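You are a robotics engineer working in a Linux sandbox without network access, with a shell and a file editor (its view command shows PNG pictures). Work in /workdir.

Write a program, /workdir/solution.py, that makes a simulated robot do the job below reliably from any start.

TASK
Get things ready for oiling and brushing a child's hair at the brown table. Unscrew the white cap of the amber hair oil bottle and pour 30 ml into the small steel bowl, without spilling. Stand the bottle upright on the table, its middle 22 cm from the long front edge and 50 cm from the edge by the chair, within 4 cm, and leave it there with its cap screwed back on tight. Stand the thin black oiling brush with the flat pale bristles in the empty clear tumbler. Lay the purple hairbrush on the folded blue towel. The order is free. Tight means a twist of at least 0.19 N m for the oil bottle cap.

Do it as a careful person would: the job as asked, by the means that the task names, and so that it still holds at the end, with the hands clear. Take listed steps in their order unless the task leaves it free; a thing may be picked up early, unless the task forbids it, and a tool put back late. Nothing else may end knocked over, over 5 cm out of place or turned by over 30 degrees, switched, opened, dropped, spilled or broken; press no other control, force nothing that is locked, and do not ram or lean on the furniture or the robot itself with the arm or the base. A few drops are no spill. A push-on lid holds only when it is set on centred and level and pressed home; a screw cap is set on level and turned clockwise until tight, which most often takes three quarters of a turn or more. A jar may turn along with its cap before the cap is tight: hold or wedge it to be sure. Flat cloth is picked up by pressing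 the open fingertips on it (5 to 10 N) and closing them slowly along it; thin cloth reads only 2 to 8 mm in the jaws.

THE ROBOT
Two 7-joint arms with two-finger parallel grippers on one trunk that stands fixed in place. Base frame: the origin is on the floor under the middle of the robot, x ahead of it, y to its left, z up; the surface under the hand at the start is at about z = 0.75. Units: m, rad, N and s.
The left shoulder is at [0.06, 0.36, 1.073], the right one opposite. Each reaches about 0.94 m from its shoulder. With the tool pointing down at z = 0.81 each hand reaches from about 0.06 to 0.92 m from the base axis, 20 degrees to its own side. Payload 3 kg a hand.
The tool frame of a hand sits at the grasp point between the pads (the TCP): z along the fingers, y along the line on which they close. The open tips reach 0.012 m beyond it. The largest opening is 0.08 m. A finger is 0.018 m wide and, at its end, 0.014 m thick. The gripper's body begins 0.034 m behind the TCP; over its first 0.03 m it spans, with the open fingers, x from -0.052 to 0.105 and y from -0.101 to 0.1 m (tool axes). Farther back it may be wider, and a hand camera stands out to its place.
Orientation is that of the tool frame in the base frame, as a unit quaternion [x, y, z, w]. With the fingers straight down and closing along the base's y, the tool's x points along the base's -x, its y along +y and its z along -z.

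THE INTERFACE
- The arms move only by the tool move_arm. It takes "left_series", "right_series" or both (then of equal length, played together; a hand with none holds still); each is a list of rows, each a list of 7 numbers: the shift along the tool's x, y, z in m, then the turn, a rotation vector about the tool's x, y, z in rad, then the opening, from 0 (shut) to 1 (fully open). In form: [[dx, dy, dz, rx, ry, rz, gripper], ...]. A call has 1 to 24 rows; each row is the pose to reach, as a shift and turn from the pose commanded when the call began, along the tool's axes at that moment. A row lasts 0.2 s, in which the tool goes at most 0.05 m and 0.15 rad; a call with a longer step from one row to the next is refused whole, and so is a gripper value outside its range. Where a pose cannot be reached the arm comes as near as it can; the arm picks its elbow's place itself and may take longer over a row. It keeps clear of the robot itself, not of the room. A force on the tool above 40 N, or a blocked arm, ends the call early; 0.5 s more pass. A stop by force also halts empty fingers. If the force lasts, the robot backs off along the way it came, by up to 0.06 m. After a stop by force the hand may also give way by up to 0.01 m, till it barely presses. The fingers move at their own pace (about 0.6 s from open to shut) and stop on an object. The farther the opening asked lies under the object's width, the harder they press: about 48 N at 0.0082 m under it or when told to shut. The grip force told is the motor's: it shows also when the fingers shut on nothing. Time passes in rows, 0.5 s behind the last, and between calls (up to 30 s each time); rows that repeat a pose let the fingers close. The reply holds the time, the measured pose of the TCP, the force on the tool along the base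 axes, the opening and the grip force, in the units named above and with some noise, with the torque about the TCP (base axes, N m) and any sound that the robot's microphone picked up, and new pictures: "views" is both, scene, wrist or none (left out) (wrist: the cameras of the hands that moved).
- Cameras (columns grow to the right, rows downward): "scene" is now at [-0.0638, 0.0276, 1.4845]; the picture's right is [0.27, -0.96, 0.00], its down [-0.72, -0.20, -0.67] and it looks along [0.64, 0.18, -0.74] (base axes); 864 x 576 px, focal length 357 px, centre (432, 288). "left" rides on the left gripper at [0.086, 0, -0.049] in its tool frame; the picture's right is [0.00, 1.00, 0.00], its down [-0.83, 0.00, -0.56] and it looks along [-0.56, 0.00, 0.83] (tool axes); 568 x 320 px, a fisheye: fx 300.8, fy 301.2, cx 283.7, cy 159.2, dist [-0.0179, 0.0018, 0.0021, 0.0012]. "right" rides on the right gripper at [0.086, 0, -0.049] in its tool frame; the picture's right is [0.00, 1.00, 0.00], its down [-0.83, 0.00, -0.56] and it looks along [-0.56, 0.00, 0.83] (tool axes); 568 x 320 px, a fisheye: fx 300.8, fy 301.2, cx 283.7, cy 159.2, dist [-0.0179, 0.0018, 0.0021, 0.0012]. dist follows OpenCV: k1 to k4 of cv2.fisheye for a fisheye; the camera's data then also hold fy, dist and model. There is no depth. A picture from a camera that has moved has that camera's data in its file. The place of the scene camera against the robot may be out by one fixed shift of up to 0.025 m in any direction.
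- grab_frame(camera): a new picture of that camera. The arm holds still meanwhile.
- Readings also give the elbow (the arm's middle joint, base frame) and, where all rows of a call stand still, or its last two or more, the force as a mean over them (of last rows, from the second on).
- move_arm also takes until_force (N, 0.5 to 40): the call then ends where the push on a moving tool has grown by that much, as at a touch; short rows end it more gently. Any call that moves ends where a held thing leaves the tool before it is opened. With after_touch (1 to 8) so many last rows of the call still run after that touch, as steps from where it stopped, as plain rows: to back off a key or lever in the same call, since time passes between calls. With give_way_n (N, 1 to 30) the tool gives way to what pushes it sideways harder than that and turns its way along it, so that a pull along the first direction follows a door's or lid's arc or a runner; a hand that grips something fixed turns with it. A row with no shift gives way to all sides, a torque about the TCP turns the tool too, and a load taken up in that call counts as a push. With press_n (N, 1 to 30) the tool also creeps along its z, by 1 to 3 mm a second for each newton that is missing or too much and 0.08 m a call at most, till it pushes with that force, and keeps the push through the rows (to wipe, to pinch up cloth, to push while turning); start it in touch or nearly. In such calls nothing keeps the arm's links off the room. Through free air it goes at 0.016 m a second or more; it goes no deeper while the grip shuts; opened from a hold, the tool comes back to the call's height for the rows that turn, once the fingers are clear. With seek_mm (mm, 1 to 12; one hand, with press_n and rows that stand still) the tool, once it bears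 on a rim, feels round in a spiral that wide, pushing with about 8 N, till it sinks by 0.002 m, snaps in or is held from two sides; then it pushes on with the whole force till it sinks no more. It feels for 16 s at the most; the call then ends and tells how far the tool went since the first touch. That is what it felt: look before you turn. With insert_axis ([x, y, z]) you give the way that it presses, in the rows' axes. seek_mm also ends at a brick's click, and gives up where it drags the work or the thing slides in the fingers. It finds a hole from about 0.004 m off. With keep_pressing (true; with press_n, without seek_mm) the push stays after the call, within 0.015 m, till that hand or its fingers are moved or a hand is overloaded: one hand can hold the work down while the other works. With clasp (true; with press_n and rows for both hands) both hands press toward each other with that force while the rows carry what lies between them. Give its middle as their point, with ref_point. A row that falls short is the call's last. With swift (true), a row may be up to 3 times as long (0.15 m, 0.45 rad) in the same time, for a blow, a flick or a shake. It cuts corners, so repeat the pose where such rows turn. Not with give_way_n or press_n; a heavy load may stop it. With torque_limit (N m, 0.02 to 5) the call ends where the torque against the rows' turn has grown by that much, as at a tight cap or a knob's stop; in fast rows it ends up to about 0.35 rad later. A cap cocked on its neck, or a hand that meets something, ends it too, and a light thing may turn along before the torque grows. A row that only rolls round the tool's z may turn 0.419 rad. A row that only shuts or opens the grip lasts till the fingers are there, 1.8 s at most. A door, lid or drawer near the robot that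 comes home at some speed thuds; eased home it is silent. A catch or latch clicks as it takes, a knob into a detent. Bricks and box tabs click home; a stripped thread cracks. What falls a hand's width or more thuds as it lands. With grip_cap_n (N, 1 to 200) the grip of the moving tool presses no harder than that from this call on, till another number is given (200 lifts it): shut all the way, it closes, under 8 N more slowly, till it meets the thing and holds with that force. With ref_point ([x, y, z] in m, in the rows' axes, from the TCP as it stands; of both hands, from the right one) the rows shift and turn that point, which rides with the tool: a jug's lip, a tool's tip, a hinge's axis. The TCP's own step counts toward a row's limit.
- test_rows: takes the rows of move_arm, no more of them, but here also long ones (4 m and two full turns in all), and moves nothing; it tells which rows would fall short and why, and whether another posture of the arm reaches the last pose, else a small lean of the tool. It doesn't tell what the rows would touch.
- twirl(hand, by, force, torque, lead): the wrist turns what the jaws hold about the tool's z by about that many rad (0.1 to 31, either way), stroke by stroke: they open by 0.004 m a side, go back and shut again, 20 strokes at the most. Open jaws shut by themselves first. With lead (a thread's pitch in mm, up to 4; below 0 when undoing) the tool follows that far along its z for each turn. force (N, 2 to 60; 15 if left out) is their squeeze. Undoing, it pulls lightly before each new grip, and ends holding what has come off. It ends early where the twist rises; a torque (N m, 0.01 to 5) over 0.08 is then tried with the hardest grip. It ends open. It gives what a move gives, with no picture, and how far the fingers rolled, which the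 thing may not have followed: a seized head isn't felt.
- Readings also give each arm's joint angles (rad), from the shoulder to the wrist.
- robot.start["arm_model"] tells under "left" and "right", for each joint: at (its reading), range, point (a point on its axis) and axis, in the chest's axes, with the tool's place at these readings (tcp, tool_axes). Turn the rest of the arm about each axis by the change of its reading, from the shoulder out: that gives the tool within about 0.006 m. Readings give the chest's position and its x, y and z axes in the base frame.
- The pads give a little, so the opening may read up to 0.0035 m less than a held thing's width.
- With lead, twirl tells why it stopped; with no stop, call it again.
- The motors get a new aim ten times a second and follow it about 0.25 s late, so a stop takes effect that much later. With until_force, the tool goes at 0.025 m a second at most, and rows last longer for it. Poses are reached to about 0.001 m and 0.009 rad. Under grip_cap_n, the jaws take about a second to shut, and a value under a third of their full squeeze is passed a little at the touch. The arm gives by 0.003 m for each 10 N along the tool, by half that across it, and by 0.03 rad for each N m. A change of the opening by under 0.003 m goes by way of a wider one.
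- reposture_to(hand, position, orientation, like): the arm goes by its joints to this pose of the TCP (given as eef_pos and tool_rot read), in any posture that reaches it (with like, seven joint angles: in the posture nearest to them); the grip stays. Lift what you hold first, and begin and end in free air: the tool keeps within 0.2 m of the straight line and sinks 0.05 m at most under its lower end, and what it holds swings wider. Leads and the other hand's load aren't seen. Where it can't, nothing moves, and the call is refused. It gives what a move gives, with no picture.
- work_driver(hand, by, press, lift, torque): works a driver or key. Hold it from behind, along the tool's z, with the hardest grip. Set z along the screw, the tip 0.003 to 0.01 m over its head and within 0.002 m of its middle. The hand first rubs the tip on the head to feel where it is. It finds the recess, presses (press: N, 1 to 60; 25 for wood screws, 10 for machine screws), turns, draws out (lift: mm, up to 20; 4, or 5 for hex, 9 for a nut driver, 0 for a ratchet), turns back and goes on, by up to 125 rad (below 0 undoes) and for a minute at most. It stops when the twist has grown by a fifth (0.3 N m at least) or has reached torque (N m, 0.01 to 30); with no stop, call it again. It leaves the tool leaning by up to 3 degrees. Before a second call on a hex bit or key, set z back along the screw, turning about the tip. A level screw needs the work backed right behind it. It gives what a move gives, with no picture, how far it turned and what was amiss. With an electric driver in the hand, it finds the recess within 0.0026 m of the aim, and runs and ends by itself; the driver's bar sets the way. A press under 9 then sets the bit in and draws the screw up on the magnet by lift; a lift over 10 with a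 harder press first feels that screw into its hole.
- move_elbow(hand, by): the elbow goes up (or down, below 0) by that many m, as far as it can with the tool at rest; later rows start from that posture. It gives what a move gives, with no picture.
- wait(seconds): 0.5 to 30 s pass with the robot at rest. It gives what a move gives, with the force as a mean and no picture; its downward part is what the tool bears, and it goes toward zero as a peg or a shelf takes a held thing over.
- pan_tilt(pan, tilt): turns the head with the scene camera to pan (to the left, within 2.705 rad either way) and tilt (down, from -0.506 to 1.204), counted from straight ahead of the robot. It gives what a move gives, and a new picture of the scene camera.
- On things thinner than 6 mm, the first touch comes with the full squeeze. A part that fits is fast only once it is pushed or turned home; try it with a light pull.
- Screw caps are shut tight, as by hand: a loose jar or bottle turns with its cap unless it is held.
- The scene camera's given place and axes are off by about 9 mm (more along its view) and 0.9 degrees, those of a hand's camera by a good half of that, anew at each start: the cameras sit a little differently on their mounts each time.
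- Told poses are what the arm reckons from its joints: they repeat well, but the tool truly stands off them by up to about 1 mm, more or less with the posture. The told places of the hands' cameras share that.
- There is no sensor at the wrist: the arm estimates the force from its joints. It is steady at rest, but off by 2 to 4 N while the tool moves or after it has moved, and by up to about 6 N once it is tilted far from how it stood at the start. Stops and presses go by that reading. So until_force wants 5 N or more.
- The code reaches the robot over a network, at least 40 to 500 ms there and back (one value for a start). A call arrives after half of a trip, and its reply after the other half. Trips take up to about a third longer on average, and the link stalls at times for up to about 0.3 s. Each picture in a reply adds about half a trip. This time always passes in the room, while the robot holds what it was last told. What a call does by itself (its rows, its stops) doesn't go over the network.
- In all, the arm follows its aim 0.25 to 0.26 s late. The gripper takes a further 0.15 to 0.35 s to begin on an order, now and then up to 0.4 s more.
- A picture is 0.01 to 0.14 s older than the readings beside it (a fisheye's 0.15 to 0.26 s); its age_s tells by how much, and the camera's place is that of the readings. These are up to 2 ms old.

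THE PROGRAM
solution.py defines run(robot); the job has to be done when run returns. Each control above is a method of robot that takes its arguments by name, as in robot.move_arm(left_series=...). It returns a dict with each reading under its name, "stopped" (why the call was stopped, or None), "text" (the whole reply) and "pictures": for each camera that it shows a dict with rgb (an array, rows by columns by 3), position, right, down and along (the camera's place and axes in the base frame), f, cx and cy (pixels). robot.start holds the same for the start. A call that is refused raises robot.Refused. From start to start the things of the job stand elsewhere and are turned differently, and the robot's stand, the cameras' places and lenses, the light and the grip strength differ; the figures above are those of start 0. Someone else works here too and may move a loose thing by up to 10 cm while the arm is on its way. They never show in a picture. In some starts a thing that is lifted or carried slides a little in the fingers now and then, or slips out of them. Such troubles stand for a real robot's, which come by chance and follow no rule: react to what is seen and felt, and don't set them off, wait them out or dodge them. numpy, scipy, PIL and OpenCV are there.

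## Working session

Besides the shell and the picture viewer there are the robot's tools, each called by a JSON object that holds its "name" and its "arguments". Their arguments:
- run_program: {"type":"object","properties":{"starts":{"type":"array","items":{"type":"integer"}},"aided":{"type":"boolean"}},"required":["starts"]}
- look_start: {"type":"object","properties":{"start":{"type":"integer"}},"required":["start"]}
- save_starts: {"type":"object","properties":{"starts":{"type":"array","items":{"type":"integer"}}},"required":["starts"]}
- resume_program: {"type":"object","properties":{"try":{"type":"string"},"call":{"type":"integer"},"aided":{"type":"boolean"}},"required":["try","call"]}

Start 0 reads:
clock: 0.0
left_eef_pos: [0.5776, 0.3104, 1.1593]
left_tool_rot: [0.0, 1.0, 0.0, 0.0]
left_ft_force: [0.0, 0.0, 0.0]
left_moment: [0.0, 0.0, 0.0]
left_opening: 0.0799
left_grasp_force: 0.1
left_joint angles: [0.038, -0.131, 0.054, 1.991, 0.007, 1.281, 0.091]
left_elbow: [0.1, 0.354, 1.397]
right_eef_pos: [0.5353, -0.2197, 1.1442]
right_tool_rot: [0.0, 1.0, 0.0, 0.0]
right_ft_force: [0.0, 0.0, 0.0]
right_moment: [0.0, 0.0, 0.0]
right_opening: 0.0799
right_grasp_force: 0.0
right_joint angles: [0.168, -0.202, 0.112, 2.105, 0.024, 1.237, 0.267]
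right_elbow: [0.0752, -0.348, 1.399]
chest position: [0.0001, -0.0001, 1.073]
chest axes: [[1.0, -0.0002, 0.0], [0.0002, 1.0, 0.0], [0.0, 0.0, 1.0]]
head pan, tilt: [0.269, 0.84]
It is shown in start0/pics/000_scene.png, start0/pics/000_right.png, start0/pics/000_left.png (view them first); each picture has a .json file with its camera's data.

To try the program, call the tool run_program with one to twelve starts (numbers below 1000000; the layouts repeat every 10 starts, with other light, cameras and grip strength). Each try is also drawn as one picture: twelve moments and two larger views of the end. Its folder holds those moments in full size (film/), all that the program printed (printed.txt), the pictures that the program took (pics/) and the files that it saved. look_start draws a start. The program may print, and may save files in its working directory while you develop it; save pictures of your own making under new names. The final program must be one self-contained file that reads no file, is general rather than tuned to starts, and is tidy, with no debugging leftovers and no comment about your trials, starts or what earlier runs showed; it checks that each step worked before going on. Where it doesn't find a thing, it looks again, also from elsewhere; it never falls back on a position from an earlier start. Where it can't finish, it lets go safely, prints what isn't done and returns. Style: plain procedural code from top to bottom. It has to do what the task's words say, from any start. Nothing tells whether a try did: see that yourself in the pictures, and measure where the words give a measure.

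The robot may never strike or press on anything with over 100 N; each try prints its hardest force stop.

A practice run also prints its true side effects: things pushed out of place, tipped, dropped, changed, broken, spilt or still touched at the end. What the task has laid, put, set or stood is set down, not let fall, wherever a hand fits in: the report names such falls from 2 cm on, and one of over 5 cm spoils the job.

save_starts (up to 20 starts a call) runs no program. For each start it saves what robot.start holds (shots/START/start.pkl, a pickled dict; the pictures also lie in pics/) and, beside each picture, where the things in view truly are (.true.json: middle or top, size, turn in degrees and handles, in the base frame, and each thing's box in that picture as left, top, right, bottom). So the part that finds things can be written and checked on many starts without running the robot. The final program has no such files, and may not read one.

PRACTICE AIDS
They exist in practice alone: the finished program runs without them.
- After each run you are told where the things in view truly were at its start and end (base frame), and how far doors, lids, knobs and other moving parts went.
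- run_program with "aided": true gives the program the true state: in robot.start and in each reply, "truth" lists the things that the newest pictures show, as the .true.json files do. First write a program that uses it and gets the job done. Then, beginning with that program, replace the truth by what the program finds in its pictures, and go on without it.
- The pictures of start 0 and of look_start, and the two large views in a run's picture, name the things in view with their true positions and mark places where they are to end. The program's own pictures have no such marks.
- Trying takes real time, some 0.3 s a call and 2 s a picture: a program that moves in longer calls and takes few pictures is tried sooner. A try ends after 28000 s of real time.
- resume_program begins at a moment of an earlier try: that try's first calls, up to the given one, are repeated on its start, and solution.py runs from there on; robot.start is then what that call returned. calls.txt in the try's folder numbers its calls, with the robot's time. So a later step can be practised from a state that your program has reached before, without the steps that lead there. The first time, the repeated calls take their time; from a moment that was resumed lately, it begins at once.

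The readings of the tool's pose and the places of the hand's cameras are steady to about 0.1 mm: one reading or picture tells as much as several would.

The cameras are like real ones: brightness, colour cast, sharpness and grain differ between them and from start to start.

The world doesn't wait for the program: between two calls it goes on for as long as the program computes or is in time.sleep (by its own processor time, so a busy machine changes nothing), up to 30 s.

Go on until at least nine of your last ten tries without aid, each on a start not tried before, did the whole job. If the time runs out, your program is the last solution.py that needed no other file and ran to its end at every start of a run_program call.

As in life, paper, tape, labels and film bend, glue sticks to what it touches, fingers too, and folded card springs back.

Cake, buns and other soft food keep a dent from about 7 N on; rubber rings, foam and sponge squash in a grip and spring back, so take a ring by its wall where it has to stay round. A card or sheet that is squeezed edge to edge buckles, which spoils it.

```bash
cd /workdir; ls -laR . | head -50; nproc; free -g; python3 -V; python3 -c "import cv2, scipy, numpy; print(cv2.__version__, scipy.__version__, numpy.__version__)"; cat start0/pics/*.json
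```

```text
.:
total 16
drwxr-xr-x  4 agent agent 4096 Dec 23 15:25 .
drwxr-xr-x 22 root  root  4096 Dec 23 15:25 ..
drwxr-xr-x  2 agent agent 4096 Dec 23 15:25 pics
drwxr-xr-x  3 agent agent 4096 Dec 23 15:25 start0

./pics:
total 8
drwxr-xr-x 2 agent agent 4096 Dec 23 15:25 .
drwxr-xr-x 4 agent agent 4096 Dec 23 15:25 ..

./start0:
total 12
drwxr-xr-x 3 agent agent 4096 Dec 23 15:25 .
drwxr-xr-x 4 agent agent 4096 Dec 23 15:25 ..
drwxr-xr-x 2 agent agent 4096 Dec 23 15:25 pics

./start0/pics:
total 1204
drwxr-xr-x 2 agent agent   4096 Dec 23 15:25 .
drwxr-xr-x 3 agent agent   4096 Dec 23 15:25 ..
-rw-r--r-- 1 agent agent    273 Jan  1  1970 000_left.json
-rw-r--r-- 1 agent agent 266848 Jan  1  1970 000_left.png
-rw-r--r-- 1 agent agent    273 Jan  1  1970 000_right.json
-rw-r--r-- 1 agent agent 268427 Jan  1  1970 000_right.png
-rw-r--r-- 1 agent agent    197 Jan  1  1970 000_scene.json
-rw-r--r-- 1 agent agent 668256 Jan  1  1970 000_scene.png
2
               total        used        free      shared  buff/cache   available
Mem:               3           0           3           0           0           3
Swap:              0           0           0
Python 3.13.15
4.12.0 1.16.1 2.3.5
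{"position": [0.4916, 0.3095, 1.2081], "right": [-0.0006, 1.0, -0.0011], "down": [0.8277, 0.0011, 0.5612], "along": [0.5612, -0.0006, -0.8277], "f": 300.8, "cx": 283.7, "cy": 159.2, "fy": 301.2, "dist": [-0.0179, 0.0018, 0.0021, 0.0012], "model": "fisheye", "age_s": 0.253}{"position": [0.4497, -0.2203, 1.1933], "right": [-0.0007, 1.0, -0.001], "down": [0.8274, 0.0011, 0.5616], "along": [0.5616, -0.0004, -0.8274], "f": 300.8, "cx": 283.7, "cy": 159.2, "fy": 301.2, "dist": [-0.0179, 0.0018, 0.0021, 0.0012], "model": "fisheye", "age_s": 0.155}{"position": [-0.0638, 0.0276, 1.4845], "right": [0.2652, -0.9642, 0.0], "down": [-0.718, -0.1975, -0.6674], "along": [0.6435, 0.177, -0.7447], "f": 357.3, "cx": 432.0, "cy": 288.0, "age_s": 0.026}
```

View /workdir/start0/pics/000_scene.png

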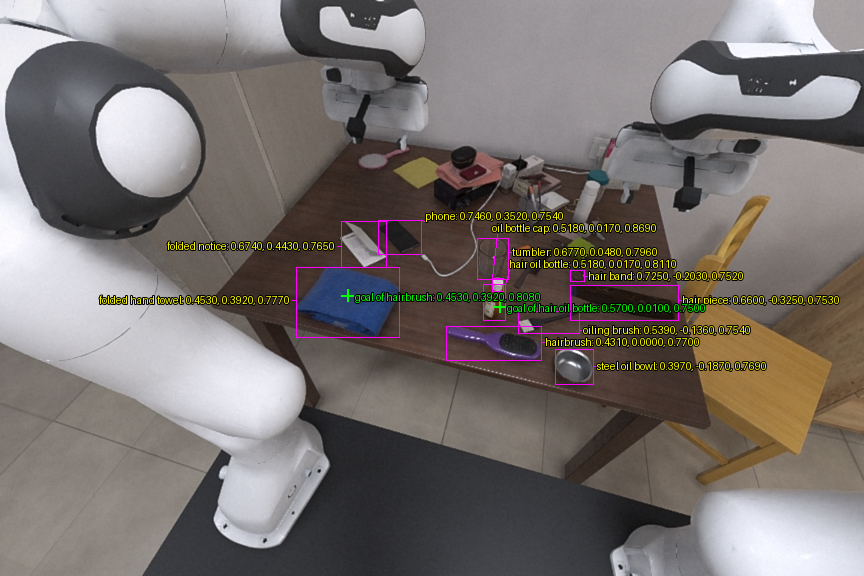

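View /workdir/start0/pics/000_right.png

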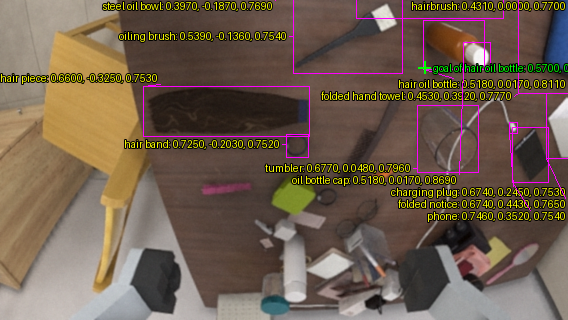

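View /workdir/start0/pics/000_left.png

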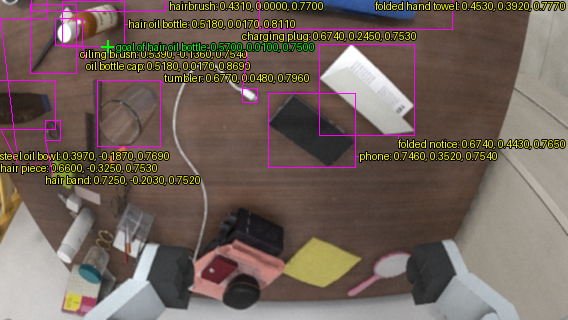

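{"name": "save_starts", "arguments": {"starts": [0,1,2,3,4,5,6,7,8,9,10,11,12,13,14,15,16,17,18,19]}}

```text
shots/0: start.pkl, pics/000_scene.true.json, pics/000_right.true.json, pics/000_left.true.json
shots/1: start.pkl, pics/000_scene.true.json, pics/000_right.true.json, pics/000_left.true.json
shots/2: start.pkl, pics/000_scene.true.json, pics/000_right.true.json, pics/000_left.true.json
shots/3: start.pkl, pics/000_scene.true.json, pics/000_right.true.json, pics/000_left.true.json
shots/4: start.pkl, pics/000_scene.true.json, pics/000_right.true.json, pics/000_left.true.json
shots/5: start.pkl, pics/000_scene.true.json, pics/000_right.true.json, pics/000_left.true.json
shots/6: start.pkl, pics/000_scene.true.json, pics/000_right.true.json, pics/000_left.true.json
shots/7: start.pkl, pics/000_scene.true.json, pics/000_right.true.json, pics/000_left.true.json
shots/8: start.pkl, pics/000_scene.true.json, pics/000_right.true.json, pics/000_left.true.json
shots/9: start.pkl, pics/000_scene.true.json, pics/000_right.true.json, pics/000_left.true.json
shots/10: start.pkl, pics/000_scene.true.json, pics/000_right.true.json, pics/000_left.true.json
shots/11: start.pkl, pics/000_scene.true.json, pics/000_right.true.json, pics/000_left.true.json
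shots/12: start.pkl, pics/000_scene.true.json, pics/000_right.true.json, pics/000_left.true.json
shots/13: start.pkl, pics/000_scene.true.json, pics/000_right.true.json, pics/000_left.true.json
shots/14: start.pkl, pics/000_scene.true.json, pics/000_right.true.json, pics/000_left.true.json
shots/15: start.pkl, pics/000_scene.true.json, pics/000_right.true.json, pics/000_left.true.json
shots/16: start.pkl, pics/000_scene.true.json, pics/000_right.true.json, pics/000_left.true.json
shots/17: start.pkl, pics/000_scene.true.json, pics/000_right.true.json, pics/000_left.true.json
shots/18: start.pkl, pics/000_scene.true.json, pics/000_right.true.json, pics/000_left.true.json
shots/19: start.pkl, pics/000_scene.true.json, pics/000_right.true.json, pics/000_left.true.json
```

```bash
cd /workdir; ls -R shots/0; cat shots/0/pics/000_scene.true.json; python3 -c "
import pickle
s=pickle.load(open('shots/0/start.pkl','rb'))
for k,v in s.items():
    if k=='pictures':
        for c,p in v.items(): print(c,{a:(b if a!='rgb' else b.shape) for a,b in p.items()})
    else: print(k,':',v)
"
```

```text
shots/0:
pics
start.pkl

shots/0/pics:
000_left.json
000_left.png
000_left.true.json
000_right.json
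000_right.png
000_right.true.json
000_scene.json
000_scene.png
000_scene.true.json
{"time_s": 0.0, "things": [{"name": "hair oil bottle", "centre": [0.518, 0.017, 0.811], "size": [0.044, 0.044, 0.122], "yaw": -152.0, "tilt": 0, "foot_top_z": [0.75, 0.872], "box": [483, 284, 505, 320]}, {"name": "steel oil bowl", "centre": [0.397, -0.187, 0.769], "size": [0.084, 0.082, 0.038], "yaw": -57.0, "tilt": 0, "foot_top_z": [0.75, 0.788], "box": [555, 349, 593, 384]}, {"name": "table front strip", "top": [0.478, 0.14, 0.75], "size": [1.2, 0.25], "yaw": -90.0}, {"name": "oiling brush", "centre": [0.539, -0.136, 0.754], "size": [0.169, 0.034, 0.008], "yaw": 122.0, "tilt": 0, "foot_top_z": [0.75, 0.758], "box": [518, 311, 579, 333]}, {"name": "tumbler", "centre": [0.677, 0.048, 0.796], "size": [0.08, 0.078, 0.092], "yaw": -132.0, "tilt": 0, "foot_top_z": [0.75, 0.842], "box": [477, 238, 508, 279]}, {"name": "hairbrush", "centre": [0.431, 0.0, 0.77], "size": [0.234, 0.068, 0.04], "yaw": -90.0, "tilt": 3, "foot_top_z": [0.748, 0.792], "handles": [[0.43, 0.07, 0.759]], "box": [446, 326, 541, 360]}, {"name": "folded hand towel", "centre": [0.453, 0.392, 0.777], "size": [0.238, 0.176, 0.055], "yaw": 86.0, "tilt": 0, "foot_top_z": [0.74, 0.813], "box": [296, 267, 399, 337]}, {"name": "oil bottle cap", "centre": [0.518, 0.017, 0.869], "size": [0.025, 0.024, 0.022], "yaw": -152.0, "tilt": 0, "foot_top_z": [0.858, 0.88], "box": [492, 278, 503, 291]}, {"name": "charging plug", "centre": [0.674, 0.245, 0.753], "size": [0.011, 0.006, 0.022], "yaw": 141.0, "tilt": 90, "foot_top_z": [0.75, 0.756]}, {"name": "hair piece", "centre": [0.66, -0.325, 0.753], "corners": [[0.693, -0.465, 0.753], [0.679, -0.185, 0.753], [0.641, -0.185, 0.753], [0.633, -0.465, 0.753]], "top_z": 0.753, "own_corners": [[0.641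, -0.185, 0.753], [0.621, -0.425, 0.753], [0.693, -0.465, 0.753], [0.679, -0.185, 0.753]], "lies_open": 1.0, "box": [570, 285, 678, 320]}, {"name": "folded notice", "centre": [0.674, 0.443, 0.765], "corners": [[0.749, 0.485, 0.75], [0.691, 0.532, 0.75], [0.59, 0.408, 0.75], [0.648, 0.361, 0.75]], "top_z": 0.807, "own_corners": [[0.59, 0.408, 0.75], [0.61, 0.392, 0.807], [0.711, 0.516, 0.807], [0.691, 0.532, 0.75]], "lies_open": 0.53, "box": [341, 221, 386, 267]}, {"name": "hair band", "centre": [0.725, -0.203, 0.752], "corners": [[0.741, -0.215, 0.752], [0.738, -0.19, 0.752], [0.712, -0.19, 0.752], [0.709, -0.215, 0.752]], "top_z": 0.752, "box": [570, 270, 584, 281]}, {"name": "phone", "centre": [0.746, 0.352, 0.754], "size": [0.072, 0.009, 0.148], "yaw": 141.0, "tilt": 90, "foot_top_z": [0.75, 0.759], "box": [378, 220, 421, 254]}]}stopped : None
text : clock: 0.0
left_eef_pos: [0.5776, 0.3104, 1.1593]
left_tool_rot: [0.0, 1.0, 0.0, 0.0]
left_ft_force: [0.0, 0.0, 0.0]
left_moment: [0.0, 0.0, 0.0]
left_opening: 0.0799
left_grasp_force: 0.1
left_joint angles: [0.038, -0.131, 0.054, 1.991, 0.007, 1.281, 0.091]
left_elbow: [0.1, 0.354, 1.397]
right_eef_pos: [0.5353, -0.2197, 1.1442]
right_tool_rot: [0.0, 1.0, 0.0, 0.0]
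right_ft_force: [0.0, 0.0, 0.0]
right_moment: [0.0, 0.0, 0.0]
right_opening: 0.0799
right_grasp_force: 0.0
right_joint angles: [0.168, -0.202, 0.112, 2.105, 0.024, 1.237, 0.267]
right_elbow: [0.0752, -0.348, 1.399]
chest position: [0.0001, -0.0001, 1.073]
chest axes: [[1.0, -0.0002, 0.0], [0.0002, 1.0, 0.0], [0.0, 0.0, 1.0]]
head pan, tilt: [0.269, 0.84]
clock : 0.0
left_eef_pos : [0.5776, 0.3104, 1.1593]
left_tool_rot : [0.0, 1.0, 0.0, 0.0]
left_ft_force : [0.0, 0.0, 0.0]
left_moment : [0.0, 0.0, 0.0]
left_opening : 0.0799
left_grasp_force : 0.1
left_joint angles : [0.038, -0.131, 0.054, 1.991, 0.007, 1.281, 0.091]
left_elbow : [0.1, 0.354, 1.397]
right_eef_pos : [0.5353, -0.2197, 1.1442]
right_tool_rot : [0.0, 1.0, 0.0, 0.0]
right_ft_force : [0.0, 0.0, 0.0]
right_moment : [0.0, 0.0, 0.0]
right_opening : 0.0799
right_grasp_force : 0.0
right_joint angles : [0.168, -0.202, 0.112, 2.105, 0.024, 1.237, 0.267]
right_elbow : [0.0752, -0.348, 1.399]
chest position : [0.0001, -0.0001, 1.073]
chest axes : [[1.0, -0.0002, 0.0], [0.0002, 1.0, 0.0], [0.0, 0.0, 1.0]]
head pan, tilt : [0.269, 0.84]
scene {'position': array([-0.0638,  0.0276,  1.4845]), 'right': array([ 0.2652, -0.9642,  0.    ]), 'down': array([-0.718 , -0.1975, -0.6674]), 'along': array([ 0.6435,  0.177 , -0.7447]), 'f': 357.3, 'cx': 432.0, 'cy': 288.0, 'age_s': 0.026, 'rgb': (576, 864, 3)}
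right {'position': array([ 0.4497, -0.2203,  1.1933]), 'right': array([-7.e-04,  1.e+00, -1.e-03]), 'down': array([0.8274, 0.0011, 0.5616]), 'along': array([ 5.616e-01, -4.000e-04, -8.274e-01]), 'f': 300.8, 'cx': 283.7, 'cy': 159.2, 'fy': 301.2, 'dist': array([-0.0179,  0.0018,  0.0021,  0.0012]), 'model': 'fisheye', 'age_s': 0.155, 'rgb': (320, 568, 3)}
left {'position': array([0.4916, 0.3095, 1.2081]), 'right': array([-6.0e-04,  1.0e+00, -1.1e-03]), 'down': array([0.8277, 0.0011, 0.5612]), 'along': array([ 5.612e-01, -6.000e-04, -8.277e-01]), 'f': 300.8, 'cx': 283.7, 'cy': 159.2, 'fy': 301.2, 'dist': array([-0.0179,  0.0018,  0.0021,  0.0012]), 'model': 'fisheye', 'age_s': 0.253, 'rgb': (320, 568, 3)}
arm_model : {'left': {'at': [0.03892, -0.13107, 0.05341, 1.99177, 0.00698, 1.28107, 0.09006], 'range': [[-2.86234, 2.86234], [-1.72788, 1.72788], [-2.86234, 2.86234], [0.10472, 3.03687], [-2.86234, 2.86234], [-0.57596, 3.12414], [-3.64774, 2.07694]], 'point': [[0.06, 0.36, 0.0], [0.06, 0.36, 0.0], [0.0187, 0.3616, 0.3133], [0.1002, 0.354, 0.3241], [0.4901, 0.3184, 0.2933], [0.4901, 0.3184, 0.2933], [0.5777, 0.3105, 0.1862]], 'axis': [[0.0, 0.0, -1.0], [0.0388, 0.9992, 0.0], [0.1306, -0.0051, -0.9914], [0.0916, 0.9958, 0.007], [-0.9544, 0.0858, 0.2861], [0.0896, 0.996, 0.0004], [0.0004, -0.0004, 1.0]], 'slides': [False, False, False, False, False, False, False], 'tcp': [0.5777, 0.3106, 0.0862], 'tool_axes': [[-1.0, -0.0002, 0.0004], [-0.0002, 1.0, 0.0004], [-0.0004, 0.0004, -1.0]]}, 'right': {'at': [0.16668, -0.20228, 0.1117, 2.10539, 0.02391, 1.23761, 0.26738], 'range': [[-2.86234, 2.86234], [-1.72788, 1.72788], [-2.86234, 2.86234], [0.10472, 3.03687], [-2.86234, 2.86234], [-0.57596, 3.12414], [-3.64774, 2.07694]], 'point': [[0.06, -0.36, 0.0], [0.06, -0.36, 0.0], [-0.0026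, -0.3705, 0.3096], [0.0751, -0.3481, 0.326], [0.4505, -0.2429, 0.2783], [0.4505, -0.2429, 0.2783], [0.5353, -0.2195, 0.1713]], 'axis': [[0.0, 0.0, 1.0], [-0.166, 0.9861, 0.0], [-0.1981, -0.0333, 0.9796], [-0.2726, 0.9619, -0.0224], [0.9111, 0.2506, -0.3273], [-0.2651, 0.9642, 0.0002], [-0.0003, 0.0002, -1.0]], 'slides': [False, False, False, False, False, False, False], 'tcp': [0.5352, -0.2195, 0.0713], 'tool_axes': [[-1.0, -0.0008, 0.0003], [-0.0008, 1.0, 0.0002], [-0.0003, 0.0002, -1.0]]}}
```

```bash
cd /workdir; cat > summ.py <<'E'
import pickle,json,sys
for i in range(20):
    s=pickle.load(open(f'shots/{i}/start.pkl','rb'))
    print('==',i, s['left_eef_pos'],s['right_eef_pos'],s['head pan, tilt'],s['chest position'],s['scene']['position'],s['scene']['f'],s['left']['f'],s['right']['f'])
    T={}
    for c in ['scene','left','right']:
        for t in json.load(open(f'shots/{i}/pics/000_{c}.true.json'))['things']: T.setdefault(t['name'],t)
    for n,t in sorted(T.items()):
        if i<10 or n in('table front strip','hair oil bottle'):print('  ',n,{k:v for k,v in t.items() if k in('centre','top','size','yaw','tilt','handles','foot_top_z')})
E
python3 summ.py
```

```text
Traceback (most recent call last):
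  File "/workdir/summ.py", line 4, in <module>
    print('==',i, s['left_eef_pos'],s['right_eef_pos'],s['head pan, tilt'],s['chest position'],s['scene']['position'],s['scene']['f'],s['left']['f'],s['right']['f'])
                                                                                               ~^^^^^^^^^
KeyError: 'scene'
```

```bash
cd /workdir; mkdir -p v; python3 -c "
import cv2,numpy as np
ims=[cv2.imread(f'shots/{i}/pics/000_scene.png') for i in range(10)]
cv2.imwrite('v/a.png',np.vstack([np.hstack(ims[0:2]),np.hstack(ims[2:4])]))
cv2.imwrite('v/b.png',np.vstack([np.hstack(ims[4:6]),np.hstack(ims[6:8]),np.hstack(ims[8:10])]))
"
```

```text
(no output)
```

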